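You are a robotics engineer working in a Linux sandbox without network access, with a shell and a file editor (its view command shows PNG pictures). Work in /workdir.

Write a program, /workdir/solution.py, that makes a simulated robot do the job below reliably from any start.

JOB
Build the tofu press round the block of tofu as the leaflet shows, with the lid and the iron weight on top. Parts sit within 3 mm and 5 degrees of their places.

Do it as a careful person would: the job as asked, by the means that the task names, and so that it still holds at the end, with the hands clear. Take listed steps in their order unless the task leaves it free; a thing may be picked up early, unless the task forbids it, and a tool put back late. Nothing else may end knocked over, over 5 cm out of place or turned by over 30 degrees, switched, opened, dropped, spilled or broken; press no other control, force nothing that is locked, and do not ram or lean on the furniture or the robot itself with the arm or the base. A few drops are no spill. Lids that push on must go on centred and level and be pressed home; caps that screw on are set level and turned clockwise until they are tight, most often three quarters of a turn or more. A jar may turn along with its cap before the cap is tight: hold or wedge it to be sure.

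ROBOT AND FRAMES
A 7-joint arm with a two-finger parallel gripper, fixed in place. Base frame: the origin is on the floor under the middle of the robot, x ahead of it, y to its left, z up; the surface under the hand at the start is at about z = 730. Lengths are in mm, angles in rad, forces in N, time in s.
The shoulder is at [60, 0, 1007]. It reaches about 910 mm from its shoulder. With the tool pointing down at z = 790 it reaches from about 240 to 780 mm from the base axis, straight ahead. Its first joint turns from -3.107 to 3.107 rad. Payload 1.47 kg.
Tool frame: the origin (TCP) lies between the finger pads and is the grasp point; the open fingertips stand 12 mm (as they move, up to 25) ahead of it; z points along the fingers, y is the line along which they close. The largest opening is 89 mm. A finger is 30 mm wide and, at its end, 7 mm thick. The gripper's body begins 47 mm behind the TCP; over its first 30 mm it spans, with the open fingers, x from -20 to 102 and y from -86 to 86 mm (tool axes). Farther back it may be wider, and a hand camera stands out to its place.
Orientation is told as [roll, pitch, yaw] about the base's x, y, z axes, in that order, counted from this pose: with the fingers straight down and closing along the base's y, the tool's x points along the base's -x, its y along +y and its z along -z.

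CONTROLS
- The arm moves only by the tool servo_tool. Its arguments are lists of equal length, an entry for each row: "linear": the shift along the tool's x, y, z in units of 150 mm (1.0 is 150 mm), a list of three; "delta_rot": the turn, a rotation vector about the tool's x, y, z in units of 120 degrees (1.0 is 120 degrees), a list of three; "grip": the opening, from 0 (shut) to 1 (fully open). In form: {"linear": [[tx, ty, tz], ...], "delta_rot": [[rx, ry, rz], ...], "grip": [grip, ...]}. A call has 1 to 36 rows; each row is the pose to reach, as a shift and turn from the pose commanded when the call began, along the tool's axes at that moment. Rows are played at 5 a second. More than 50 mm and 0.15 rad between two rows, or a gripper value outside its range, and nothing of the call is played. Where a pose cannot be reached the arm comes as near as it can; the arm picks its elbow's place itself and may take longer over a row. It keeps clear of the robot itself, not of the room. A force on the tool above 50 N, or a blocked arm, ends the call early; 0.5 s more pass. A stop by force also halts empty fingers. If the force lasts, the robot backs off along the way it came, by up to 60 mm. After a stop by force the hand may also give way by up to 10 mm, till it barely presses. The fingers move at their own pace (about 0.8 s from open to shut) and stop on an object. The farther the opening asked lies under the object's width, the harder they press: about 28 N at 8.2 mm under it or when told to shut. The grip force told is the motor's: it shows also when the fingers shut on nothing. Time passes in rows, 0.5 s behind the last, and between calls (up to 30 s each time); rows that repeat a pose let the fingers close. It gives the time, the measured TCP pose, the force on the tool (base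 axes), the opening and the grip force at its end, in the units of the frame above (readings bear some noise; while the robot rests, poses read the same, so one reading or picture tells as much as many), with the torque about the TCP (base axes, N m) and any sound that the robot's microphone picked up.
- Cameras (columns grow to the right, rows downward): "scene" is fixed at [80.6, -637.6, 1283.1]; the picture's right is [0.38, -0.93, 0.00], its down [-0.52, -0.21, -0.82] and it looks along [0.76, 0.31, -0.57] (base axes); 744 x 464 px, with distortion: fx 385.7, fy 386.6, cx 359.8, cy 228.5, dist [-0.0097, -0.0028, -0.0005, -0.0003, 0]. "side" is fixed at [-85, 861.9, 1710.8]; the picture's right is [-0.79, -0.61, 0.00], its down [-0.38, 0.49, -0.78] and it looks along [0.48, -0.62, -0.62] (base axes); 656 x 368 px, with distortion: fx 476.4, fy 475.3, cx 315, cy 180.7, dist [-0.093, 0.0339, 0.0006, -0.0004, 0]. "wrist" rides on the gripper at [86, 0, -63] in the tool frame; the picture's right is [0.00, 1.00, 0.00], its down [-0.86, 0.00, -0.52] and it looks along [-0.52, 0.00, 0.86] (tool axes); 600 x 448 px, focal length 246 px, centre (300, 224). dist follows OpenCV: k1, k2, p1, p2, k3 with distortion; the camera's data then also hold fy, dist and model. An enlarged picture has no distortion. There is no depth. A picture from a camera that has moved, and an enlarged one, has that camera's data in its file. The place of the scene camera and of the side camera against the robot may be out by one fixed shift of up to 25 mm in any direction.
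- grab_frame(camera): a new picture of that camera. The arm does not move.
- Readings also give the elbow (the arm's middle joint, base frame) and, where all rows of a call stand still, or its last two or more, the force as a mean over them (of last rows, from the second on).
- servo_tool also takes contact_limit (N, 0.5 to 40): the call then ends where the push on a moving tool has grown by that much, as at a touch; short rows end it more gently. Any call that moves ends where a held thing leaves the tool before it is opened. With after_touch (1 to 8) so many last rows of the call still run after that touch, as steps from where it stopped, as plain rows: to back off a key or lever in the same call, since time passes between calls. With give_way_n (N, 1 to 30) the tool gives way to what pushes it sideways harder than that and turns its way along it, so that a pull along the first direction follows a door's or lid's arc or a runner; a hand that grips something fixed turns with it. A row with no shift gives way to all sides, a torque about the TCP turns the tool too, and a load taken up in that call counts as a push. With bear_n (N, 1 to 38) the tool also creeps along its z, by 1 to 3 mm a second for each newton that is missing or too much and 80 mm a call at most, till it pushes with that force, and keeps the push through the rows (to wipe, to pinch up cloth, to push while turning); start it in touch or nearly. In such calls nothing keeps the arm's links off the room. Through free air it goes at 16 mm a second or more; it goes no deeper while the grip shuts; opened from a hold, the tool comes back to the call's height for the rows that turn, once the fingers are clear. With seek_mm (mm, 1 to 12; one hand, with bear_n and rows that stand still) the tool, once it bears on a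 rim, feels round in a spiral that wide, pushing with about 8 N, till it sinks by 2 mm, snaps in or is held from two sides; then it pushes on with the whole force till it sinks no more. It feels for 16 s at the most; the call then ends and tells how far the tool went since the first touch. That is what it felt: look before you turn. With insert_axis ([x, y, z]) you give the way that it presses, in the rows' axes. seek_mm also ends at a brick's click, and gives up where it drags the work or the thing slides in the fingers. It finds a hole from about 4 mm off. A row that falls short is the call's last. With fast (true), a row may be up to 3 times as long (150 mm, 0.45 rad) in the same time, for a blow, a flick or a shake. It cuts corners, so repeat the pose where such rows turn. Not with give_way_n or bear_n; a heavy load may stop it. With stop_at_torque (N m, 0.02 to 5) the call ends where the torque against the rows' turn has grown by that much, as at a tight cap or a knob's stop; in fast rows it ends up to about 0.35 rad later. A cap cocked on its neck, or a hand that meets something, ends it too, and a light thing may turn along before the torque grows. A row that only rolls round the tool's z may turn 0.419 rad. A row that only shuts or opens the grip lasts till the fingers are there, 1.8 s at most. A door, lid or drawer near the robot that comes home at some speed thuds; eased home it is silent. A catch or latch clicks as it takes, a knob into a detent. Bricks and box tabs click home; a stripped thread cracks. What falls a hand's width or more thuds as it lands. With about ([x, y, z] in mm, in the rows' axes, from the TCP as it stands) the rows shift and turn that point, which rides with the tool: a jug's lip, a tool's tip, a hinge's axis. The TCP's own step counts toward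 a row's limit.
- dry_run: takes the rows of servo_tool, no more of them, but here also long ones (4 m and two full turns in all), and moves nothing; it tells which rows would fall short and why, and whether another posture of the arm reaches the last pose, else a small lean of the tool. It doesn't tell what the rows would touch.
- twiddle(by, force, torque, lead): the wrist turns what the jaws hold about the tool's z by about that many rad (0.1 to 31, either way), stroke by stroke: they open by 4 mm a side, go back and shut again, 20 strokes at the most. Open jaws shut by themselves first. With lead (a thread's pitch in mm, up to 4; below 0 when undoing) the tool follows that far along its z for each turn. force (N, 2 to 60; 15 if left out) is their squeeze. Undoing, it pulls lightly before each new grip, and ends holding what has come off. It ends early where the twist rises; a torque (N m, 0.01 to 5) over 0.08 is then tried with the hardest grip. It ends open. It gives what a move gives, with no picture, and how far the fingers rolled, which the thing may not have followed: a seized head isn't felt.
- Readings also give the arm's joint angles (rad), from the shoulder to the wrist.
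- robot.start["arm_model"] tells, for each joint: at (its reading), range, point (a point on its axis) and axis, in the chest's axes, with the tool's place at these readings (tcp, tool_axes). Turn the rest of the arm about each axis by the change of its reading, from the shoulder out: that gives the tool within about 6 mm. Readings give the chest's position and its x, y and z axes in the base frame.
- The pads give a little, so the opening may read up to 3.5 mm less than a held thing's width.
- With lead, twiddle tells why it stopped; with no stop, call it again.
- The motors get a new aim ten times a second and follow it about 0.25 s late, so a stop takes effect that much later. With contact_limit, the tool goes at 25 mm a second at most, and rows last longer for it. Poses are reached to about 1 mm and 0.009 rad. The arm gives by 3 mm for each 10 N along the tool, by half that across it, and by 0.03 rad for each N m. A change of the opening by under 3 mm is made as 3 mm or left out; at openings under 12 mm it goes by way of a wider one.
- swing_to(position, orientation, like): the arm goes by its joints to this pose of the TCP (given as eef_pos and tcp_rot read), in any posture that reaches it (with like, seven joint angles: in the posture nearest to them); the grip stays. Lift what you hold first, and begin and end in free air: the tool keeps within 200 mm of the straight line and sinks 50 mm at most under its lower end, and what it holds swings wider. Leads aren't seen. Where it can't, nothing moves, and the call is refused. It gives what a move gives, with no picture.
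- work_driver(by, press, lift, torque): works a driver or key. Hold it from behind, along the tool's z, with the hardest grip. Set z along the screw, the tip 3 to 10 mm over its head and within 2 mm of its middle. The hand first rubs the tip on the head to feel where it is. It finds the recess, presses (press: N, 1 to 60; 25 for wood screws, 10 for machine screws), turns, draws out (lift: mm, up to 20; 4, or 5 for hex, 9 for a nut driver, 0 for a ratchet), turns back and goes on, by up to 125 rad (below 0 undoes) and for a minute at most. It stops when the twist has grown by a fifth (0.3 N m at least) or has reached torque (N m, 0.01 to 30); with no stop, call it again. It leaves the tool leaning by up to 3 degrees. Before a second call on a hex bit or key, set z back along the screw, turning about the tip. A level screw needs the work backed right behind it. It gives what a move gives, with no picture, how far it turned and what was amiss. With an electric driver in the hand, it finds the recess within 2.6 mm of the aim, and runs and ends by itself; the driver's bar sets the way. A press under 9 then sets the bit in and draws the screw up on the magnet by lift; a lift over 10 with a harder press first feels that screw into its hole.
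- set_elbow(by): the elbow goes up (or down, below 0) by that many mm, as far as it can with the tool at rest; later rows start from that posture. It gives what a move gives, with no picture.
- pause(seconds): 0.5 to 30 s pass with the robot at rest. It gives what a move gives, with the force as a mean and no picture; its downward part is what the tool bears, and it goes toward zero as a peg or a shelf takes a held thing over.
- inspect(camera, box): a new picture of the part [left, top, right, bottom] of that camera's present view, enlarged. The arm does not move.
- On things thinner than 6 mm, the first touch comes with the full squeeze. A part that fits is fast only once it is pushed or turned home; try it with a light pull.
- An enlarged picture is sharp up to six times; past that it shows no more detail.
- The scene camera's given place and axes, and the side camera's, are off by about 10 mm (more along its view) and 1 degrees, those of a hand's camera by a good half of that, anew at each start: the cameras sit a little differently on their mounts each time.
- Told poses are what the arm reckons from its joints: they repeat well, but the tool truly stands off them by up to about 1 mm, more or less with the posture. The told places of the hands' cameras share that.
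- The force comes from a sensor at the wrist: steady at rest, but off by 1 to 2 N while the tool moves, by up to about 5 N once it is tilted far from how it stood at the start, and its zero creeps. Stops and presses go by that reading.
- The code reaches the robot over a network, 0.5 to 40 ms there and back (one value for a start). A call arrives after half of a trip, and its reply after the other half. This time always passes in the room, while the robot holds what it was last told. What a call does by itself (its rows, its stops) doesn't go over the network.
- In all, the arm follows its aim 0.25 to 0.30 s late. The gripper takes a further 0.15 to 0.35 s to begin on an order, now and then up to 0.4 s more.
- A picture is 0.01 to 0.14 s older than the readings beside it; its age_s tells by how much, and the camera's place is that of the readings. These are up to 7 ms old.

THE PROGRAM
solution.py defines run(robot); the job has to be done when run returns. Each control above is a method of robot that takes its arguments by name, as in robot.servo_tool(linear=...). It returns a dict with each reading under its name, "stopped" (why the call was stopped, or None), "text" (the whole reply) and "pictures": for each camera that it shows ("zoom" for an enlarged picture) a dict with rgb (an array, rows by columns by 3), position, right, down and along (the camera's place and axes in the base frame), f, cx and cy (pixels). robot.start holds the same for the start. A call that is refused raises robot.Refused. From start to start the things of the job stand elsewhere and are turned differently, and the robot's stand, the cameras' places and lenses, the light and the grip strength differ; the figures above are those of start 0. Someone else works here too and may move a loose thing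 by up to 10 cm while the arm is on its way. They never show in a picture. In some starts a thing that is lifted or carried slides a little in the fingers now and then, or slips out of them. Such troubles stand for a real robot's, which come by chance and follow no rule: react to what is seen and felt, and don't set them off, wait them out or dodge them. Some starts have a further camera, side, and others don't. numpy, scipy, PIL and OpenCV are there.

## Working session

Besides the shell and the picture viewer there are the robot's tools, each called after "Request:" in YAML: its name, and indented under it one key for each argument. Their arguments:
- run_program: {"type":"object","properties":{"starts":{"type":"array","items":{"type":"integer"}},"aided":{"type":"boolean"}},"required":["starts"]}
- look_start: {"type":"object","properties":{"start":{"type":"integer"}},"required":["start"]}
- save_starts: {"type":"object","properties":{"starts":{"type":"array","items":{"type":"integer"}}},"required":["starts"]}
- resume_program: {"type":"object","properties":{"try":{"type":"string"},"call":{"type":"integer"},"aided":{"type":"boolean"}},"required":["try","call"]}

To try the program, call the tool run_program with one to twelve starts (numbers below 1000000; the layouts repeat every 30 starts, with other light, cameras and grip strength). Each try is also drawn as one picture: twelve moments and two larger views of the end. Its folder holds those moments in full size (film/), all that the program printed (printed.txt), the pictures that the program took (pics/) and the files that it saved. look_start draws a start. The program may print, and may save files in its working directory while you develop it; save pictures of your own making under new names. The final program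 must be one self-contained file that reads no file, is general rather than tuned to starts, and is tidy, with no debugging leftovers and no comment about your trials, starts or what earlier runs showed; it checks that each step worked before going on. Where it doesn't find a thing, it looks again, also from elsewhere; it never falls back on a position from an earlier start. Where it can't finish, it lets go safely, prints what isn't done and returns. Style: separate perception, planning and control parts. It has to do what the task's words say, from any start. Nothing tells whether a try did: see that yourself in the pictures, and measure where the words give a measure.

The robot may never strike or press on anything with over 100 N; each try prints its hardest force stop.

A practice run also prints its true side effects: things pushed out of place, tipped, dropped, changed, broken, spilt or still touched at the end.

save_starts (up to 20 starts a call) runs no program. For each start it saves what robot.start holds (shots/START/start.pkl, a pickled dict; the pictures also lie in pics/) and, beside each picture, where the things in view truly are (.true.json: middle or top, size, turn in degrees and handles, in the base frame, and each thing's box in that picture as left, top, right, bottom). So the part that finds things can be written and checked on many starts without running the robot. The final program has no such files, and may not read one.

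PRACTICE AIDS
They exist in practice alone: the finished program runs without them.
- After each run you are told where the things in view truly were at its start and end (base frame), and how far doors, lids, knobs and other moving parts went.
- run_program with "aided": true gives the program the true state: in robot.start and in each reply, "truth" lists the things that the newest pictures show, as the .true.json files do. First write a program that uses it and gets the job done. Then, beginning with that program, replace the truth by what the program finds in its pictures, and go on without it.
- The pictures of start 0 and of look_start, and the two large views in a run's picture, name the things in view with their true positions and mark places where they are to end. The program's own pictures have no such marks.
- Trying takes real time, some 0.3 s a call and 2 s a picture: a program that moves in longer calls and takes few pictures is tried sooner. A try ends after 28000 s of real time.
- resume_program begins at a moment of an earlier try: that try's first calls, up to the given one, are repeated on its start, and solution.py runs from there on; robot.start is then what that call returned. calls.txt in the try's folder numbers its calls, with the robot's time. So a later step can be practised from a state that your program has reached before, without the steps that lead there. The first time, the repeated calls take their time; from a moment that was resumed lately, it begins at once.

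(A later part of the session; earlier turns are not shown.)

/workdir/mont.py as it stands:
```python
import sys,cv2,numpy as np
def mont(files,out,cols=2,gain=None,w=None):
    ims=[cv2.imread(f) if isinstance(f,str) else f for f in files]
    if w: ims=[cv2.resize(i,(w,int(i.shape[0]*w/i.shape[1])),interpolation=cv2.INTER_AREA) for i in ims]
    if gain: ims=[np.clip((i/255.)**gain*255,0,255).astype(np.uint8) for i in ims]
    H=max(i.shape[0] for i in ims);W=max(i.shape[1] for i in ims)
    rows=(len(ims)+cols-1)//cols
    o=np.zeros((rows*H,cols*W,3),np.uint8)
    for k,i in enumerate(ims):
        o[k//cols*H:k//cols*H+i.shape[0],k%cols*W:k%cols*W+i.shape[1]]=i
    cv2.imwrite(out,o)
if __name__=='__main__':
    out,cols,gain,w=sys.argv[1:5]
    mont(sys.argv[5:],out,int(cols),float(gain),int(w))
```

```bash
cd /workdir && cat parts/70_arm.py parts/80_job.py; cat dev/hook.py
```

```text
# =============================================================================
# Control: the arm, the gripper and the hand camera
# =============================================================================

MAX_ROWS = 36


class Trouble(Exception):
    """A step did not work out."""


class Stuck(Exception):
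    """The job cannot be finished."""


class Arm:
    def __init__(self, robot):
        self.robot = robot
        self.kinematics = Kinematics(robot.start)
        self.reading = robot.start
        self.opening = FULL_OPENING
        self.offsets = []
        self.pictured, self.still = None, True
        self.first_view = self.note(View(robot.start["pictures"]["wrist"], self.width))
        self.aim = self.pose

    @property
    def width(self):
        return self.reading["width"]

    @property
    def force(self):
        return np.array(self.reading["ft_force"])

    @property
    def pose(self):
        """The tool's pose, on the scale of the hand camera's told places, which are the finer ones."""
        if self.pictured is not None:
            return self.pictured
        offset, pose = np.mean(self.offsets[-12:], axis=0), self.told_pose()
        return rigid(rotation(offset[3:]) @ pose[:3, :3], pose[:3, 3] + offset[:3])

    def told_pose(self):
        turned = Rotation.from_euler("xyz", self.reading["tcp_rot"]).as_matrix()
        return rigid(turned @ TOOL_DOWN, self.reading["eef_pos"])

    def note(self, view):
        if self.pictured is None:
            told = self.told_pose()
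            self.offsets.append(np.r_[(view.tool - told)[:3, 3], rotvec(view.tool[:3, :3] @ told[:3, :3].T)])
        self.pictured = view.tool
        return view

    def take(self, reading, aim):
        """Keeps track of the commanded pose, from which the rows of the next call count."""
        self.reading, self.pictured, self.still = reading, None, False
        distance, angle = gap(aim, self.pose)
        if reading["stopped"] or distance > 3.5 or angle > 0.02:
            self.aim = self.pose
        elif gap(aim, self.aim)[0] > 10:
            self.aim = aim @ twist(0.25 * untwist(inverse(aim) @ self.pose))
        else:
            self.aim = aim
        return reading["stopped"]

    def settle(self):
        """Lets the arm come to rest; the force is then a mean."""
        if not self.still:
            self.reading, self.still = self.robot.pause(seconds=0.7), True

    def picture(self, box=None):
        self.settle()
        if box is None:
            picture = self.robot.grab_frame(camera="wrist")["pictures"]["wrist"]
        else:
            picture = self.robot.inspect(camera="wrist", box=[int(b) for b in box])["pictures"]["zoom"]
        return self.note(View(picture, self.width))

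    def close_up(self, points, mount, margin=12.0):
        """An enlarged picture of these points, and of a margin (mm) round them."""
        self.settle()
        lens = self.first_view
        pixels, depth = lens.project(mount, carry(lens.tool @ inverse(self.pose), points))
        rim = (margin * lens.f / np.maximum(depth, 30))[:, None]
        low = np.clip((pixels - rim).min(0), 0, lens.size - 80)
        high = np.clip((pixels + rim).max(0), low + 75, lens.size)
        return self.picture(np.r_[low, high])

    def play(self, poses, **options):
        """Plays one call of rows. Returns why it was stopped, or None."""
        steps = np.array([untwist(inverse(self.aim) @ pose) for pose in poses])
        reading = self.robot.servo_tool(
            linear=(steps[:, :3] / 150).tolist(), delta_rot=(steps[:, 3:] / deg(120)).tolist(),
            grip=[float(np.clip(self.opening / FULL_OPENING, 0, 1))] * len(poses), **options)
        return self.take(reading, poses[-1])

    def follow(self, poses, **options):
        """Plays a path in as few calls as the limits of a call allow."""
        while poses:
            count = 1
            while count < min(len(poses), MAX_ROWS) and gap(self.aim, poses[count])[1] < 2.8:
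                count += 1
            stopped = self.play(poses[:count], **options)
            if stopped:
                return stopped
            poses = poses[count:]
        return None

    def lower(self, top, depth, limit, step=0.8):
        """Goes to a pose close by, then slowly straight down until a touch."""
        count = int(np.clip(depth / step, 3, MAX_ROWS - 1))
        return self.play([raised(top, -depth * i / count) for i in range(count + 1)], contact_limit=limit)

    def swing(self, target):
        """Goes by the joints into the plain posture. Returns whether it got there."""
        angles = Rotation.from_matrix(target[:3, :3] @ TOOL_DOWN).as_euler("xyz")
        try:
            reading = self.robot.swing_to(position=target[:3, 3].tolist(), orientation=angles.tolist(),
                                          like=self.kinematics.posture(target))
        except self.robot.Refused:
            return False
        return not self.take(reading, target)

    def grip(self, opening):
        self.opening = opening
        return self.play([self.aim] * 2)
# =============================================================================
# The job
# =============================================================================

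SURVEY = ((-30, 90), (-330, 90), (-250, 270), (30, 270), (330, 270), (250, 90))
SLAB_VIEWS = ((90, -25, 290), (130, 10, 230), (180, 0, 290), (270, -25, 290), (270, 30, 270))
SURVEY_HEIGHT = 1100.0
CARRY_HEIGHT = 118.0
LOOKING_OPENING = 14.0
TOFU_SQUEEZE = 7.0
# Sideways (mm), lengthways (mm) and turned (degrees): where a part that does not go in is tried next.
NUDGES = ((0, 0, 0), (1.1, 0, 0), (-1.1, 0, 0), (0, 0, 0.8), (0, 0, -0.8), (0, 1.2, 0), (0, -1.2, 0))
MAX_MOVES = 45


class Job:
    def __init__(self, robot):
        self.arm = Arm(robot)
        self.scene = Scene()
        self.planner = Planner(self.scene, self.arm.kinematics)
        self.surveyed = False
        self.part = self.grip = self.purpose = self.grasp = None
        self.holding, self.unloaded = False, 0.0

    # ---- moving

    def fingers_hold(self):
        """Whether the part is between the fingers. Tofu is held so lightly that its weight has to tell."""
        arm, width = self.arm, self.grip.width
        if self.part.shape is TOFU:
            return arm.reading["grasp_force"] > 0.8 or self.unloaded - arm.force[2] > 1.8
        return arm.reading["grasp_force"] > 1.5 and -5 < arm.width - width < 6

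    def felt(self, stopped):
        """Follows the held part through a move, and notices when it is gone."""
        if self.holding:
            self.part.pose = self.arm.pose @ inverse(self.grasp)
            if not self.fingers_hold():
                self.arm.settle()
            if not self.fingers_hold():
                self.holding = False
                raise Trouble(f"the {self.part.name} slipped out of the fingers")
        return stopped

    def follow(self, path, **options):
        stopped = self.felt(self.arm.follow(path, **options))
        if stopped:
            raise Trouble(f"a move was {stopped}")

    def go(self, target):
        path = self.planner.route(self.arm.aim, target, self.arm.opening, self.part if self.holding else None)
        if path is None:
            raise Trouble("there is no clear way")
        self.follow(path)

    def creep(self, target, limit):
        """A short straight move that ends at a touch."""
        return self.felt(self.arm.follow(self.arm.kinematics.path(self.arm.aim, target, 5), contact_limit=limit))

    def rise(self, height):
        if height > 1:
            self.follow(self.planner.rise(self.arm.aim, height))

    # ---- looking

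    def look(self, shape, pose, margin=12.0):
        return self.arm.close_up(shape.corners(pose), self.scene.mount, margin)

    def stand_back(self):
        """Rises for wide views. Empty fingers are then nearly shut, so that they hide the least."""
        self.rise(self.scene.table + 220 - self.arm.pose[2, 3])
        if not self.holding:
            self.arm.opening = LOOKING_OPENING

    def survey(self, nudge=0.0):
        """Wide views of the whole table."""
        arm, views = self.arm, []
        self.stand_back()
        self.follow(self.planner.rise(arm.aim, max(SURVEY_HEIGHT - arm.pose[2, 3], 1), 30))
        for y, yaw in SURVEY:
            pose = self.planner.pulled_in(tool_pose((540 + nudge, y, SURVEY_HEIGHT - abs(nudge)), deg(yaw + nudge / 4)))
            if self.surveyed or not arm.swing(pose):
                self.go(pose)
            self.surveyed = True
            views.append(arm.picture())
        return views

    def views_round(self, pose, distance=340):
        """Three views of a place on the table, from different sides."""
        self.stand_back()
        point, views = np.r_[pose[:2, 3], self.scene.table + 40], []
        for yaw in (100, 180, 260):
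            self.go(self.planner.pulled_in(view_pose(point, np.arctan2(point[1], point[0]) + deg(yaw), 0, distance)))
            views.append(self.arm.picture())
        return views

    def calibrate(self):
        """Finds the slab, and with it the camera's mount. Returns the map of the table."""
        scene = self.scene
        for nudge in (0, 60, -60):
            wide_views, close_views = self.survey(nudge), []
            if scene.spot_slab(wide_views):
                for yaw, pitch, distance in SLAB_VIEWS:
                    self.go(self.planner.pulled_in(view_pose(scene.slab[:3, 3], deg(yaw), deg(pitch), distance)))
                    close_views.append(self.look(SLAB, scene.slab, 25))
                if scene.calibrate(close_views, wide_views):
                    return TableMap(wide_views, scene.mount)
        raise Stuck("the slab was not found")

    def find_missing(self, table_map):
        """Finds whatever has no known place, with further surveys if need be."""
        for nudge in (60, -60, 0):
            missing = self.scene.find_missing(table_map)
            if not missing:
                return
            table_map = TableMap(self.survey(nudge), self.scene.mount)
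        raise Stuck(f"the {missing[0]} was not found")

    def take_stock(self, pose):
        """Looks afresh at everything round a place where something went amiss."""
        views = self.views_round(pose)
        self.scene.forget_moved(views, pose, self.part if self.holding else None)
        self.find_missing(TableMap(views, self.scene.mount, area_round(pose, 250)))

    def sight(self, part, views):
        """Fits a loose part afresh; if it lies askew, to the earlier views as well."""
        views.append(self.look(part.shape, part.pose, 20))
        fit = self.scene.track(part, views[-1:])
        if fit.score < 0.55:
            raise Trouble(f"the {part.name} is not where it was")
        if tilt_of(fit.pose) > deg(10) and len(views) > 1:
            fit = self.scene.track(part, views, fit.pose, NEAR_REACHES)
        part.pose = fit.pose

    def sight_held(self):
        part = self.part
        view = self.look(part.shape, part.pose)
        self.felt(None)
        fit = self.scene.track_held(part, view, self.grip)
        if fit is None or fit.score < 0.4:
            raise Trouble(f"the {part.name} was not made out in the fingers")
        part.pose, self.grasp = fit.pose, inverse(fit.pose) @ view.tool

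    def sight_press(self):
        """Fits the press afresh. Returns whether it is about where it was."""
        scene = self.scene
        fit = scene.track_press([self.look(SLAB, scene.slab)])
        if fit.score >= 0.5:
            scene.set_slab(fit.pose)
        return fit.score >= 0.5

    # ---- taking and letting go

    def approach(self, part, grip):
        """Brings the open fingers round a part, looking at it on the way."""
        self.arm.opening, views = grip.opening, []
        for distance in (120, 50, 18)[:2 + grip.shallow]:
            self.go(self.planner.pulled_in(backed(grip.tool(part), distance), 3))
            self.sight(part, views)
        if not self.arm.kinematics.reaches(grip.tool(part), 0.0):
            raise Trouble(f"the {part.name} lies farther off than it seemed")
        if self.creep(grip.tool(part), 3.0) and gap(self.arm.pose, grip.tool(part))[0] > 3.5:
            raise Trouble(f"the fingers met something on their way to the {part.name}")

    def take(self):
        arm, part, grip = self.arm, self.part, self.grip
        self.approach(part, grip)
        self.unloaded = arm.force[2]
        if arm.grip(grip.width - TOFU_SQUEEZE if part.shape is TOFU else 0):
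            arm.grip(arm.opening)
        if not self.fingers_hold():
            raise Trouble(f"the {part.name} is not between the fingers")
        part.pose = part.pose @ grip.settle
        self.holding, self.grasp = True, inverse(part.pose) @ arm.pose

    def lift(self):
        self.rise(self.scene.table + CARRY_HEIGHT - self.part.corners()[:, 2].min())
        self.sight_held()

    def release(self):
        """Opens the fingers and draws them back the way they came."""
        self.holding = False
        self.arm.grip(self.grip.parting)
        self.creep(self.planner.pulled_in(backed(self.arm.aim, 30), 1), 8.0)
        self.rise(45)

    def drag(self):
        path = self.planner.best_drag(self.part, self.grip, self.grasp)[1]
        if path is not None:
            self.arm.follow(path, contact_limit=8.0)
            self.part.pose = self.arm.pose @ inverse(self.grasp)
        self.release()

    def set_down(self):
        """Sets the held part on a bare spot of the table, from where it can be taken with a better grip."""
        rest = self.planner.best_rest(self.part, self.grip, self.grasp)[1]
        if rest is None:
            raise Stuck(f"there is no place to set the {self.part.name} down")
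        self.go(self.planner.pulled_in(raised(rest, 90) @ self.grasp))
        for height in (30, 8):
            self.sight_held()
            self.creep(raised(rest, height) @ self.grasp, 3.0)
        self.felt(self.arm.lower(self.arm.aim, 16, 2.0))
        self.release()
        self.part.pose = rest

    # ---- building in

    def line_up(self, choice, height):
        """Holds the part at a height over its place, as the pictures of both show it."""
        for _ in range(4):
            if self.creep(raised(self.planner.goal(*choice), height) @ self.grasp, 3.0):
                return False
            self.sight_held()
            if not self.sight_press():
                return False
            distance, angle = gap(self.part.pose, raised(self.planner.goal(*choice), height))
            if distance < 2.0 and angle < 0.012:
                return True
        return distance < 3.0 and angle < 0.025

    def seat(self, goal):
        """Lowers the part till it bears, and looks whether it is home. If not, it is tried a little beside."""
        arm, part, handling = self.arm, self.part, HANDLING[self.part.shape]
        foot = -Z * (SLOT_DEPTH if part.shape is SHORT else part.shape.size[2])
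        for across, along, yaw in NUDGES[:1 if part.shape is TOFU else None]:
            miss = carry(goal, foot + (along, across, 0)) - carry(part.pose, foot)
            top = rigid(rotation(Z * deg(yaw)) @ arm.aim[:3, :3], arm.pose[:3, 3] + miss * (1, 1, 0))
            if not self.felt(arm.lower(top, 2.5 - miss[2], handling.push)):
                self.felt(arm.lower(arm.aim, 2.5, handling.push / 2))
            self.sight_held()
            if (part.corners() - part.shape.corners(goal))[:, 2].max() < 3.0 and is_home(part.shape, part.pose, goal):
                return True
            self.creep(raised(goal, handling.hovers[-1]) @ self.grasp, 15.0)
            self.sight_held()
        return False

    def insert(self):
        """Puts the held part into its place. Returns False if that cannot be done with this grip."""
        part, hovers = self.part, HANDLING[self.part.shape].hovers
        for _ in range(3):
            choice = self.planner.best_place(part, self.grip, self.grasp)[1]
            if choice is None:
                break
            self.go(self.planner.pulled_in(raised(self.planner.goal(*choice), hovers[0] + 25) @ self.grasp, 3))
            if not self.sight_press():
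                self.take_stock(self.scene.slab)
            elif all(self.line_up(choice, height) for height in hovers) and self.seat(self.planner.goal(*choice)):
                self.release()
                part.place, part.pose = choice[0], self.planner.goal(*choice)
                return True
            self.lift()
        return False

    def check(self, parts):
        """Looks whether built-in parts sit in their places; if in doubt, from other sides too."""
        scene = self.scene
        views = [self.look(SLAB, scene.slab)]
        if scene.astray(parts, views):
            views += self.views_round(scene.slab, 260)
            for part in scene.astray(parts, views):
                part.place = None
                self.part = part
                raise Trouble(f"the {part.name} does not sit in its place")

    # ---- the order of work

    def choose(self):
        """The next part in the leaflet's order, and how to grip it; of two like boards, the easier one."""
        loose = self.scene.loose()
        plans = [(*self.planner.plan(part), part) for part in loose if part.shape is loose[0].shape]
        _, self.grip, self.purpose, self.part = min(plans, key=lambda plan: plan[0])
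        if self.grip is None:
            raise Stuck(f"the {self.part.name} cannot be gripped where it lies")

    def move(self):
        """Takes the next part, unless one is still in the fingers, and brings it a step on."""
        if not self.holding:
            self.choose()
            self.take()
        if self.purpose == DRAG:
            self.drag()
            return
        self.lift()
        if self.purpose == INSERT and self.insert():
            self.check([self.part])
        else:
            self.purpose = REST
            self.set_down()

    def recover(self):
        """After a mishap with empty fingers: draws back and finds out where things are now."""
        if self.arm.opening < self.grip.parting:
            self.arm.grip(self.grip.parting)
        self.creep(self.planner.pulled_in(backed(self.arm.aim, 40), 1), 10.0)
        self.take_stock(self.part.pose)

    def build(self):
        scene = self.scene
        table_map = self.calibrate()
        scene.spots = table_map.bare_spots(scene.table, scene.grey)
        self.find_missing(table_map)
        unsure = False
        for _ in range(MAX_MOVES):
            try:
                if unsure:
                    self.recover()
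                    unsure = False
                if not scene.loose():
                    self.stand_back()
                    return
                self.move()
            except Trouble as trouble:
                print(f"Trying again: {trouble}.")
                unsure = not self.holding
        raise Stuck("too many tries failed")

    def give_up(self):
        """Leaves the hand empty and clear of the table."""
        try:
            if self.holding:
                self.lift()
                self.set_down()
        except (Trouble, Stuck):
            if self.holding:
                self.arm.follow(self.arm.kinematics.path(self.arm.aim, raised(self.arm.aim, -300), 5), contact_limit=3.0)
                self.arm.grip(self.grip.parting)
        self.arm.follow(self.planner.rise(self.arm.aim, 100))


def run(robot):
    job = Job(robot)
    try:
        job.build()
        print("Done: the press is built, with the lid and the weight on top.")
    except (Stuck, Trouble, robot.Refused) as reason:
        job.give_up()
        print(f"Not done, because {reason}. Not in place:", ", ".join(part.name for part in job.scene.loose()))


# ---- development only
import pickle,time,traceback,sys
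np.set_printoptions(precision=2,suppress=True,linewidth=220)
_LOG=[];_PICS=[];_FITS=[]
def L(*a): _LOG.append(' '.join(str(x) for x in a))
def show(T): return '[%.2f %.2f %.2f] yaw %.2f tilt %.2f'%(*T[:3,3],np.degrees(yaw_of(T)),np.degrees(tilt_of(T)))
def tw(T):
    s=untwist(T);return '(%.2f %.2f %.2f | %.2f %.2f %.2f)'%(*s[:3],*np.degrees(s[3:]))
class Rec:
    def __init__(s,robot): s.r=robot;s.start=robot.start;s.Refused=robot.Refused;s.n=0;s.width=robot.start['width'];s.truth=None;s.known={}
    def __getattr__(s,name):
        def f(**kw):
            r=getattr(s.r,name)(**kw);s.n+=1;s.width=r.get('width',s.width)
            if name in('servo_tool','swing_to'):
                t=r['text'];snd=[l for l in t.split('\n') if 'sound' in l.lower() or 'heard' in l.lower()]
                L('   #%d %s rows %d %s t%.1f pos %s F %s w %.1f gf %.1f %s %s'%(s.n,name[:5],len(kw.get('grip',[])),{k:v for k,v in kw.items() if k not in('linear','delta_rot','grip','position','orientation','like')} or '',r['time_s'],np.array(r['eef_pos']),np.array(r['ft_force']),r['width'],r['grasp_force'],r['stopped'] or '',snd or ''))
            for p in (r.get('pictures') or {}).values():
                q={k:v for k,v in p.items() if k!='rgb'};q['png']=cv2.imencode('.png',p['rgb'])[1]
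                _PICS.append(dict(tag='',n=s.n,pic=q,width=s.width,zoom=name=='inspect',truth=r.get('truth')));s.truth=r.get('truth')
            if name in('grab_frame','inspect'):
                for t in r.get('truth') or []:
                    k=s.known.setdefault(t['name'],[])
                    if k and min(np.linalg.norm(np.array(t['centre'])-c) for c in k)>6: L('   TRUTH',t['name'],t['centre'],t.get('yaw'),'tilt',t.get('tilt'))
                    k.append(t['centre'])
            return r
        return f
_vi=View.__init__
def _v(self,p,o): _vi(self,p,o);self.idx=len(_PICS)-1
View.__init__=_v
_fs=fit_shape
def fit_shape(shape,guess,views,mount,freedom,blockers=(),*a,**k):
    f=_fs(shape,guess,views,mount,freedom,blockers,*a,**k)
    who=sys._getframe(1).f_code.co_name
    _FITS.append(dict(name=shape.name,samples=None if shape in (SLAB,TOFU,LONG,SHORT,LID,RING,LEAFLET) else shape.samples.astype('f4'),solids=shape.solids,guess=guess,pose=f.pose,mount=f.mount,views=[v.idx for v in views],blockers=list(blockers),freedom=freedom,score=f.score,who=who,a=a,k=k))
    if who=='track_held' and getattr(_fs,'last',0)==views[0].idx and f.score<=_fs.best+.02: return f
    _fs.last=views[0].idx;_fs.best=f.score
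    if who=='<listcomp>': who='astray'
    if who!='search' or f.score>.45:
        tr=''
        for t in (_PICS[views[-1].idx]['truth'] or []) if len(views)<3 else []:
            if (shape.name.split()[0] in t['name'] and 'plate' not in t['name'] or shape.name=='press' and 'slab' in t['name']) and np.hypot(*(np.array(t['centre'][:2])-f.pose[:2,3]))<25: tr='true %s %s top %s'%(t['centre'],t.get('yaw'),t['foot_top_z'][1])
        L('  fit%d %s %s sc %.2f n %.0f %s d %s %s'%(len(_FITS)-1,who,shape.name,f.score,f.seen,show(f.pose),tw(inverse(guess)@f.pose),tr))
    return f
def _wrap(name):
    g=getattr(Job,name)
    def h(self,*a,**k):
        L('>',name,self.part.name if self.part else '',*([self.purpose,'w%.1f'%self.grip.width,'grasp '+tw(self.grip.pose@rigid(TOOL_DOWN))+tw(self.grip.settle),'spare %.0f'%self.arm.kinematics.spare_reach(self.grip.tool(self.part)),show(self.part.pose)] if name=='take' else []))
        try: return g(self,*a,**k)
        except (Trouble,Stuck) as e: L('! Trouble in',name,e);raise
    setattr(Job,name,h)
for _n in [n for n in vars(Job) if not n.startswith('_') and callable(vars(Job)[n]) and n not in('felt','follow','go','look','sight_held','sight_press','sight','build','creep','rise','stand_back','line_up','choose','approach','release','fingers_hold','move','lift')]: _wrap(_n)
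_home=is_home
def is_home(shape,pose,goal):
    r=_home(shape,pose,goal);L('  HOME',sys._getframe(1).f_code.co_name,shape.name,r,tw(inverse(goal@shift(z=-shape.size[2]/2))@facing(pose,goal)@shift(z=-shape.size[2]/2)));return r
_play=Arm.play
def _p(self,poses,*a,**k):
    r=_play(self,poses,*a,**k);_LOG[-1]+=' err '+tw(inverse(poses[-1])@self.pose);return r
Arm.play=_p
_run=run
def run(robot):
    t0=time.time()
    try: _run(Rec(robot))
    except Exception: L(traceback.format_exc());print(traceback.format_exc()[-600:])
    finally:
        L('real',time.time()-t0);open('log.txt','w').write('\n'.join(_LOG));pickle.dump(dict(pics=_PICS,fits=_FITS),open('log.pkl','wb'))
```

```bash
cd /workdir && cat dev/lib.py dev/sf.py dev/ed.py; cat dev/t16.py; grep -n "^>\|^!\|HOME\|TRUTH" runs/026_start3/log.txt | cut -c1-200
```

```text
import glob,pickle,sys,time
for _f in sorted(glob.glob('/workdir/parts/[1-6]*.py')): exec(compile(open(_f).read(),_f,'exec'))
from mont import mont
np.set_printoptions(precision=3,suppress=True,linewidth=200)
def draw(view,mount,items,blockers=(),k=1,gam=.7):
    im=cv2.resize((255*(view.rgb[...,::-1]/255.)**gam).astype(np.uint8),None,fx=k,fy=k,interpolation=cv2.INTER_CUBIC)
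    for shape,pose in items:
        e=Edges(view,mount,shape,pose,blockers)
        if len(e)<1: continue
        e.search(1.5);m,s=e.misses(mount,pose,1.2)
        for p,q in zip(e.pixels,s):
            cv2.circle(im,tuple(np.round(((p+.5)*k-.5)*16).astype(int).tolist()),16,(255,0,0) if q>.5 else (0,0,255),-1,cv2.LINE_AA,4)
    return im
def show(T): return '[%.2f %.2f %.2f] yaw %.2f tilt %.2f'%(*T[:3,3],np.degrees(yaw_of(T)),np.degrees(tilt_of(T)))
def edge_stats(shape,pose,views,mount,blockers=()):
    """mean outward miss per straight edge group"""
    out={}
    for v in views:
        e=Edges(v,mount,shape,pose,blockers)
        if len(e)<6: continue
        e.search(2);m,s=e.misses(mount,pose,1.0);J=e.jacobian(mount,pose)[:,:3]
        for p,mm,ss,j in zip(e.points,m,s,J):
            if ss<.2: continue
            i=np.argmin(np.linalg.norm(shape.samples[:,:3]-p,axis=1));t=abs(shape.samples[i,3:6]);q=abs(shape.samples[i,:3])
            if max(t)>.99999 and shape is not RING and np.hypot(*q[:2])>12:
                ax=int(np.argmax(t));key=tuple('*' if a==ax else round(float(q[a]),1) for a in range(3));d=np.sign(p)*(np.arange(3)!=ax)*[1,1,0]
            else: key=('r',round(float(np.hypot(*q[:2])),1),round(float(q[2]),1) if t[2]<.5 else '*');d=p*[1,1,0]
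            out.setdefault(key,[]).append(mm*np.sign(j@d))
    for k,v in sorted(out.items(),key=str): print('   ',k,len(v),'%.2f +- %.2f'%(np.median(v),np.std(v)))
def load(run):
    L=pickle.load(open(glob.glob(f'/workdir/runs/{run}/log.pkl')[-1],'rb'))
    for l in L:
        l['pic']['rgb']=cv2.imdecode(l['pic'].pop('png'),1);l['view']=View(l['pic'],l['width'])
    return L
def truths(L):
    T={}
    for l in L:
        g={}
        for t in l['truth'] or []: g.setdefault(t['name'].split()[0],[]).append(t)
        for k,v in g.items():
            if len(v)>len(T.get(k,[])): T[k]=v
    return T
def truepose(t): return level(t['centre'][0],t['centre'][1],t['foot_top_z'][1],deg(t['yaw']))
def load2(run):
    D=pickle.load(open(glob.glob(f'/workdir/runs/{run}/log.pkl')[-1],'rb'))
    for l in D['pics']:
        l['pic']['rgb']=cv2.imdecode(l['pic'].pop('png'),1);l['view']=View(l['pic'],l['width'])
    S={s.name:s for s in (SLAB,TOFU,LONG,SHORT,LID,RING,LEAFLET)}
    for f in D['fits']:
        f['V']=[D['pics'][i]['view'] for i in f['views']]
        if f['samples'] is None: f['shape']=S[f['name']]
        else: s=Shape(f['name'],1,1,1);s.samples=f['samples'];s.solids=f['solids'];f['shape']=s
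    return D['pics'],D['fits']
exec(open('/workdir/dev/lib.py').read())
P,F=load2(sys.argv[1]);ims=[]
for a in sys.argv[2:]:
    if a[0]=='p': ims.append(draw(P[int(a[1:])]['view'],None,[]));continue
    f=F[int(a.rstrip('r'))]
    for v in f['V'][:6]: ims.append(draw(v,f['mount'],[] if a[-1]=='r' else [(f['shape'],f['pose'])],f['blockers']))
mont(ims,'pics/sf.png',2 if len(ims)<5 else 3)
def sub(f,a,b,n=1):
    import glob
    f=glob.glob('/workdir/parts/%s*'%f)[0] if len(f)==2 else f
    s=open(f).read();assert a in s,(f,a);open(f,'w').write(s.replace(a,b,n))
exec(open('/workdir/dev/lib.py').read())
P,F=load2('022_start0')
f=[f for f in F if f['who']=='track_press'][-1]
sc=Scene();sc.mount=f['mount'];sc.slab=f['pose'];sc.table=730
V=[p['view'] for p in P[:6]]
middle = np.array([(x, y, 0) for x in range(-45, 46, 15) for y in (-18, -8, 8, 18)])
sc.grey=surface_colour(carry(sc.slab, middle),[p['view'] for p in P[6:11]],sc.mount)
t0=time.time();tm=TableMap(V,sc.mount);sc.find_leaflet(tm);print(show(sc.leaflet),time.time()-t0)
print(sc.find_rack(tm,[(b,p) for b,(_,p) in zip(sc.boards,RACK_PLACES)]),show(sc.rack),time.time()-t0)
for p in(sc.tofu,sc.lid,sc.ring): print(sc.find_part(p,tm),show(p.pose),time.time()-t0)
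bm=BareMap(V,sc.mount,730,sc.boxes(grow=3));cv2.imwrite('pics/bare.png',cv2.resize(np.clip(bm.room*1.5+(bm.room>0)*40,0,255).astype(np.uint8)[::-1,::-1],None,fx=5,fy=5,interpolation=0))
for p,pl in((sc.tofu,sc.tofu.places[0]),(sc.boards[1],sc.boards[1].places[0])): p.place=pl;p.pose=sc.slab@pl
V=[p['view'] for p in P[33:36]];b=sc.boards[0];tm=TableMap(V,sc.mount,area_round(b.pose,230));b.pose=None
for q in sc.boards[2:]: print(sc.still_there(q,V),show(q.pose))
for roll,h in RESTS[LONG]:
    print(roll,h,[(round(f.score,2),round(f.seen),show(f.pose),sc.is_plausible(b,f.pose,V)) for f in sc.search(tm,LONG,LONG.lying(deg(roll),h),2*np.pi,LOOSE,[b],5)[:2]],round(time.time()-t0,1))
print(sc.find_part(b,tm),show(b.pose),middle_of(LONG,b.pose))
for q in sc.boards[2:]:
    f=sc.track(q,V);print(f.score,f.seen,show(f.pose),sc.is_plausible(q,f.pose,V),surface_colour(face_points(q.shape,f.pose),V,sc.mount,sc.boxes([q]))-sc.grey)
mont([draw(v,sc.mount,[(q.shape,sc.track(q,V).pose) for q in sc.boards[2:]],sc.boxes([q],1.5)[:3],k=2)[200:700,300:900] for v in V]+[cv2.resize(cv2.imread('pics/bare.png'),(600,500))],'pics/sf.png',2)
V=[p['view'] for p in P[:6]]
for q in (sc.lid,sc.ring): print(sc.track(q,V).score)
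1:> calibrate 
2:> survey 
5:   TRUTH long mould board [684.0, 222.0, 777.0] -115.0 tilt 0
6:   TRUTH short mould board [590.0, 266.0, 773.0] -115.0 tilt 0
27:> find_missing 
42:> take tofu insert w56.0 grasp (0.00 0.00 -16.42 | 0.00 0.00 0.00)(0.00 0.00 0.00 | 0.00 0.00 0.00) spare 42 [745.06 31.47 777.15] yaw 111.62 tilt 0.77
50:   TRUTH firm tofu block [746.0, 31.0, 873.0] 111.0 tilt 0
52:> insert tofu
54:   TRUTH firm tofu block [512.0, -16.0, 851.0] 173.0 tilt 0
57:   TRUTH firm tofu block [511.0, -15.0, 826.0] 173.0 tilt 0
61:   TRUTH firm tofu block [511.0, -16.0, 793.0] 173.0 tilt 0
64:> seat tofu
66:   TRUTH firm tofu block [511.0, -15.0, 780.0] 173.0 tilt 0
68:  HOME seat tofu True (0.06 -0.33 -0.35 | -0.00 0.26 0.22)
72:> check tofu
75:  HOME astray tofu True (0.17 -0.13 -0.17 | -0.33 0.07 0.12)
76:> take long board insert w9.0 grasp (0.00 0.00 6.82 | 0.00 0.00 0.00)(0.00 0.00 0.00 | 0.00 0.00 0.00) spare 95 [636.28 244.64 814.51] yaw -114.52 tilt 0.00
86:   TRUTH long mould board [637.0, 244.0, 888.0] -115.0 tilt 0
88:> insert long board
90:   TRUTH long mould board [516.0, 22.0, 882.0] 172.0 tilt 0
93:   TRUTH long mould board [516.0, 22.0, 857.0] 172.0 tilt 0
97:   TRUTH long mould board [516.0, 22.0, 802.0] 172.0 tilt 0
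100:> seat long board
102:   TRUTH long mould board [517.0, 22.0, 794.0] 172.0 tilt 0
108:   TRUTH long mould board [517.0, 21.0, 787.0] 172.0 tilt 0
110:  HOME seat long board True (-0.83 0.91 0.15 | -0.04 0.08 -0.20)
114:> check long board
117:  HOME astray long board True (-0.07 0.64 0.43 | 0.74 -0.07 0.02)
118:> take long board insert w9.0 grasp (0.00 0.00 6.82 | 0.00 0.00 0.00)(0.00 0.00 0.00 | 0.00 0.00 0.00) spare 59 [683.59 223.06 814.51] yaw -114.52 tilt 0.00
128:   TRUTH long mould board [684.0, 222.0, 888.0] -115.0 tilt 0
130:> insert long board
132:   TRUTH long mould board [507.0, -52.0, 876.0] 173.0 tilt 1
135:   TRUTH long mould board [508.0, -52.0, 851.0] 173.0 tilt 0
139:   TRUTH long mould board [507.0, -52.0, 857.0] 172.0 tilt 0
143:   TRUTH long mould board [507.0, -52.0, 800.0] 172.0 tilt 0
146:> seat long board
157:   TRUTH long mould board [507.0, -51.0, 787.0] 172.0 tilt 0
159:  HOME seat long board True (-0.65 -0.75 0.86 | -0.05 -0.02 -0.04)
163:> check long board
166:  HOME astray long board True (-0.12 0.17 0.78 | 0.40 -0.03 -0.05)
167:> take short board insert w9.0 grasp (0.00 0.00 6.82 | 0.00 0.00 0.00)(0.00 0.00 0.00 | 0.00 0.00 0.00) spare 161 [541.66 287.80 806.51] yaw -114.52 tilt 0.00
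177:   TRUTH short mould board [543.0, 287.0, 885.0] -115.0 tilt 2
179:> insert short board
181:   TRUTH short mould board [573.0, -22.0, 896.0] -98.0 tilt 0
184:   TRUTH short mould board [574.0, -23.0, 871.0] -98.0 tilt 0
188:   TRUTH short mould board [574.0, -23.0, 831.0] -97.0 tilt 0
191:> seat short board
194:   TRUTH short mould board [573.0, -23.0, 791.0] -97.0 tilt 0
196:  HOME seat short board True (-0.04 0.41 0.22 | 0.13 -0.20 0.27)
200:> check short board
203:  HOME astray short board True (-0.10 -0.16 0.47 | -0.00 0.00 -0.04)
204:> take short board insert w9.0 grasp (0.00 0.00 6.82 | 0.00 0.00 0.00)(0.00 0.00 0.00 | 0.00 0.00 0.00) spare 130 [588.97 266.22 806.51] yaw -114.52 tilt 0.00
214:   TRUTH short mould board [591.0, 265.0, 884.0] -115.0 tilt 2
216:> insert short board
218:   TRUTH short mould board [449.0, -8.0, 894.0] -97.0 tilt 0
221:   TRUTH short mould board [450.0, -7.0, 869.0] -97.0 tilt 0
225:   TRUTH short mould board [450.0, -7.0, 832.0] -97.0 tilt 0
228:> seat short board
231:   TRUTH short mould board [450.0, -7.0, 791.0] -97.0 tilt 0
233:  HOME seat short board True (-0.44 0.62 0.20 | -0.05 -0.07 -0.07)
237:> check short board
240:  HOME astray short board True (-0.27 0.35 0.40 | -0.00 0.22 0.06)
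241:> take lid insert w18.0 grasp (-4.40 2.54 46.87 | -57.99 15.54 140.00)(0.00 0.00 0.00 | 0.00 0.00 0.00) spare 18 [840.68 -352.95 740.43] yaw 8.29 tilt 0.03
251:   TRUTH pressing lid [841.0, -354.0, 884.0] -172.0 tilt 0
253:> insert lid
255:   TRUTH pressing lid [511.0, -15.0, 923.0] 172.0 tilt 0
258:   TRUTH pressing lid [511.0, -16.0, 899.0] 172.0 tilt 0
262:   TRUTH pressing lid [511.0, -15.0, 869.0] 172.0 tilt 0
265:> seat lid
267:   TRUTH pressing lid [512.0, -15.0, 839.0] 173.0 tilt 0
269:  HOME seat lid True (-0.33 0.31 -0.63 | -0.10 0.28 0.11)
273:> check lid
276:  HOME astray lid True (-0.22 0.07 -1.89 | -0.11 0.09 0.38)
277:> take ring weight insert w56.0 grasp (0.00 0.00 -1.42 | 0.00 0.00 165.00)(0.00 0.00 0.00 | 0.00 0.00 0.00) spare 64 [663.06 -270.72 758.05] yaw -5.63 tilt 0.01
287:   TRUTH iron ring weight [663.0, -271.0, 859.0] 112.0 tilt 1
289:> insert ring weight
291:   TRUTH iron ring weight [513.0, -15.0, 923.0] -143.0 tilt 1
294:   TRUTH iron ring weight [513.0, -15.0, 898.0] -142.0 tilt 1
297:> seat ring weight
299:   TRUTH iron ring weight [512.0, -15.0, 831.0] -142.0 tilt 1
301:  HOME seat ring weight True (0.08 0.04 0.49 | -0.24 0.10 0.04)
305:> check ring weight
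308:  HOME astray ring weight True (-0.25 -0.65 0.01 | -0.29 -0.26 0.51)
```

```bash
cd /workdir && grep -n "^>\|^!\|HOME\|TRUTH" runs/026_start5/log.txt | cut -c1-200
```

```text
1:> calibrate 
2:> survey 
5:   TRUTH long mould board [728.0, 233.0, 777.0] -106.0 tilt 0
6:   TRUTH short mould board [628.0, 262.0, 773.0] -106.0 tilt 0
28:> find_missing 
41:> take tofu insert w56.0 grasp (11.11 0.00 -14.97 | 0.00 55.00 0.00)(0.00 0.00 0.00 | 0.00 0.00 0.00) spare 7 [839.86 -362.97 777.03] yaw 124.33 tilt 0.26
43:   TRUTH firm tofu block [900.0, -305.0, 754.0] 121.0 tilt 0
45:! Trouble in take the tofu is not where it was
46:> recover tofu
48:> take_stock tofu
49:> views_round tofu
57:> find_missing tofu
60:> take tofu drag w67.9 grasp (39.24 7.88 -3.84 | -24.32 49.12 -11.34)(0.00 0.00 0.00 | 0.00 0.00 0.00) spare 13 [900.38 -304.45 777.67] yaw 121.33 tilt 0.40
68:> drag tofu
73:> take tofu drag w64.4 grasp (37.70 3.30 -7.69 | -14.38 39.77 -5.24)(0.00 0.00 0.00 | 0.00 0.00 0.00) spare 25 [877.82 -295.51 778.48] yaw 130.69 tilt 0.35
75:   TRUTH firm tofu block [881.0, -298.0, 754.0] 133.0 tilt 0
81:> drag tofu
86:> take tofu drag w64.4 grasp (37.70 3.30 -7.69 | -14.38 39.77 -5.24)(0.00 0.00 0.00 | 0.00 0.00 0.00) spare 25 [879.48 -294.96 778.73] yaw 133.38 tilt 0.36
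93:> drag tofu
98:> take tofu drag w64.4 grasp (37.70 3.30 -7.69 | -14.38 39.77 -5.24)(0.00 0.00 0.00 | 0.00 0.00 0.00) spare 21 [882.28 -297.72 776.90] yaw 133.57 tilt 0.28
106:> drag tofu
111:> take tofu insert w56.0 grasp (8.48 0.00 -14.49 | 0.00 10.00 0.00)(0.00 0.00 0.00 | 0.00 0.00 0.00) spare 20 [771.54 -257.63 777.31] yaw 153.57 tilt 0.49
113:   TRUTH firm tofu block [785.0, -258.0, 754.0] 161.0 tilt 0
120:   TRUTH firm tofu block [778.0, -256.0, 871.0] 161.0 tilt 0
122:> insert tofu
124:   TRUTH firm tofu block [398.0, -16.0, 852.0] 120.0 tilt 0
127:   TRUTH firm tofu block [398.0, -15.0, 826.0] 120.0 tilt 0
131:   TRUTH firm tofu block [397.0, -15.0, 794.0] 120.0 tilt 0
134:> seat tofu
136:   TRUTH firm tofu block [397.0, -15.0, 780.0] 120.0 tilt 0
138:  HOME seat tofu True (-0.22 -0.11 -1.19 | -0.15 0.05 0.12)
142:> check tofu
145:  HOME astray tofu True (0.03 -0.05 -0.29 | 0.05 -0.39 0.01)
146:> take long board insert w9.0 grasp (0.00 0.00 6.82 | 0.00 0.00 0.00)(0.00 0.00 0.00 | 0.00 0.00 0.00) spare 56 [678.48 247.41 814.70] yaw -106.29 tilt 0.00
156:   TRUTH long mould board [678.0, 247.0, 888.0] -107.0 tilt 1
158:> insert long board
160:   TRUTH long mould board [430.0, 2.0, 882.0] 120.0 tilt 0
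163:   TRUTH long mould board [430.0, 2.0, 857.0] 119.0 tilt 0
167:   TRUTH long mould board [430.0, 2.0, 802.0] 119.0 tilt 0
170:> seat long board
172:   TRUTH long mould board [429.0, 4.0, 791.0] 120.0 tilt 2
194:  HOME seat long board True (-0.01 0.20 0.27 | -0.49 0.10 0.13)
198:> check long board
201:  HOME astray long board True (-0.14 0.11 -0.52 | 0.16 0.28 0.04)
202:> take long board insert w9.0 grasp (1.03 0.00 7.86 | 0.00 5.00 0.00)(0.00 0.00 0.00 | 0.00 0.00 0.00) spare 27 [728.40 232.83 814.70] yaw -106.29 tilt 0.00
212:   TRUTH long mould board [728.0, 233.0, 888.0] -106.0 tilt 0
214:> insert long board
216:   TRUTH long mould board [366.0, -34.0, 883.0] 120.0 tilt 0
219:   TRUTH long mould board [366.0, -34.0, 858.0] 120.0 tilt 0
237:   TRUTH long mould board [366.0, -34.0, 801.0] 120.0 tilt 0
240:> seat long board
242:   TRUTH long mould board [366.0, -33.0, 791.0] 120.0 tilt 2
261:  HOME seat long board True (-0.40 0.56 0.55 | 0.07 0.19 -0.11)
265:> check long board
268:  HOME astray long board True (1.17 0.60 -0.80 | 0.79 -0.44 0.10)
269:> take short board insert w9.0 grasp (0.00 0.00 6.82 | 0.00 0.00 0.00)(0.00 0.00 0.00 | 0.00 0.00 0.00) spare 134 [578.66 276.59 806.70] yaw -106.29 tilt 0.00
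279:   TRUTH short mould board [578.0, 276.0, 884.0] -106.0 tilt 0
281:> insert short board
283:   TRUTH short mould board [428.0, -70.0, 896.0] -151.0 tilt 0
286:   TRUTH short mould board [427.0, -69.0, 871.0] -151.0 tilt 1
290:   TRUTH short mould board [428.0, -69.0, 832.0] -151.0 tilt 1
293:> seat short board
295:   TRUTH short mould board [428.0, -69.0, 791.0] -151.0 tilt 0
297:  HOME seat short board True (-0.55 -0.57 -0.36 | -0.14 0.41 -0.09)
301:> check short board
304:  HOME astray short board True (0.07 -0.17 0.08 | -0.00 0.16 -0.11)
305:> take short board insert w9.0 grasp (0.00 0.00 6.82 | 0.00 0.00 0.00)(0.00 0.00 0.00 | 0.00 0.00 0.00) spare 96 [628.57 262.00 806.70] yaw -106.29 tilt 0.00
315:   TRUTH short mould board [628.0, 261.0, 884.0] -106.0 tilt 2
317:> insert short board
319:   TRUTH short mould board [366.0, 40.0, 894.0] -151.0 tilt 0
322:   TRUTH short mould board [366.0, 40.0, 871.0] -151.0 tilt 0
326:   TRUTH short mould board [366.0, 40.0, 832.0] -151.0 tilt 0
329:> seat short board
331:   TRUTH short mould board [367.0, 39.0, 791.0] -151.0 tilt 0
333:  HOME seat short board True (-0.46 -0.10 0.35 | -0.18 0.11 -0.11)
337:> check short board
340:  HOME astray short board True (-0.10 -0.17 -0.03 | 0.00 0.11 -0.07)
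341:> take lid insert w18.0 grasp (0.00 0.00 45.00 | 0.00 0.00 105.00)(0.00 0.00 0.00 | 0.00 0.00 0.00) spare 26 [745.58 -132.71 741.33] yaw 41.10 tilt 0.02
351:   TRUTH pressing lid [745.0, -133.0, 884.0] -139.0 tilt 0
353:> insert lid
355:   TRUTH pressing lid [398.0, -15.0, 924.0] -61.0 tilt 0
358:   TRUTH pressing lid [398.0, -15.0, 899.0] -61.0 tilt 0
362:   TRUTH pressing lid [398.0, -15.0, 869.0] -61.0 tilt 0
365:> seat lid
367:   TRUTH pressing lid [397.0, -15.0, 839.0] -61.0 tilt 0
369:  HOME seat lid True (-0.19 0.54 -0.10 | 0.18 0.15 0.08)
373:> check lid
376:  HOME astray lid True (-0.44 0.91 -1.47 | 0.19 0.10 -0.06)
377:> take ring weight insert w56.0 grasp (0.00 0.00 -1.42 | 0.00 0.00 180.00)(0.00 0.00 0.00 | 0.00 0.00 0.00) spare 177 [608.09 0.77 757.47] yaw -4.40 tilt 0.01
387:   TRUTH iron ring weight [606.0, 1.0, 864.0] 65.0 tilt 0
389:> insert ring weight
391:   TRUTH iron ring weight [398.0, -15.0, 924.0] 97.0 tilt 1
394:   TRUTH iron ring weight [397.0, -15.0, 898.0] 97.0 tilt 1
397:> seat ring weight
399:   TRUTH iron ring weight [397.0, -15.0, 831.0] 97.0 tilt 0
401:  HOME seat ring weight True (-0.67 0.22 0.41 | -0.08 -1.86 0.08)
405:> check ring weight
408:  HOME astray ring weight True (-0.40 0.13 -0.42 | 0.13 -0.17 0.28)
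```

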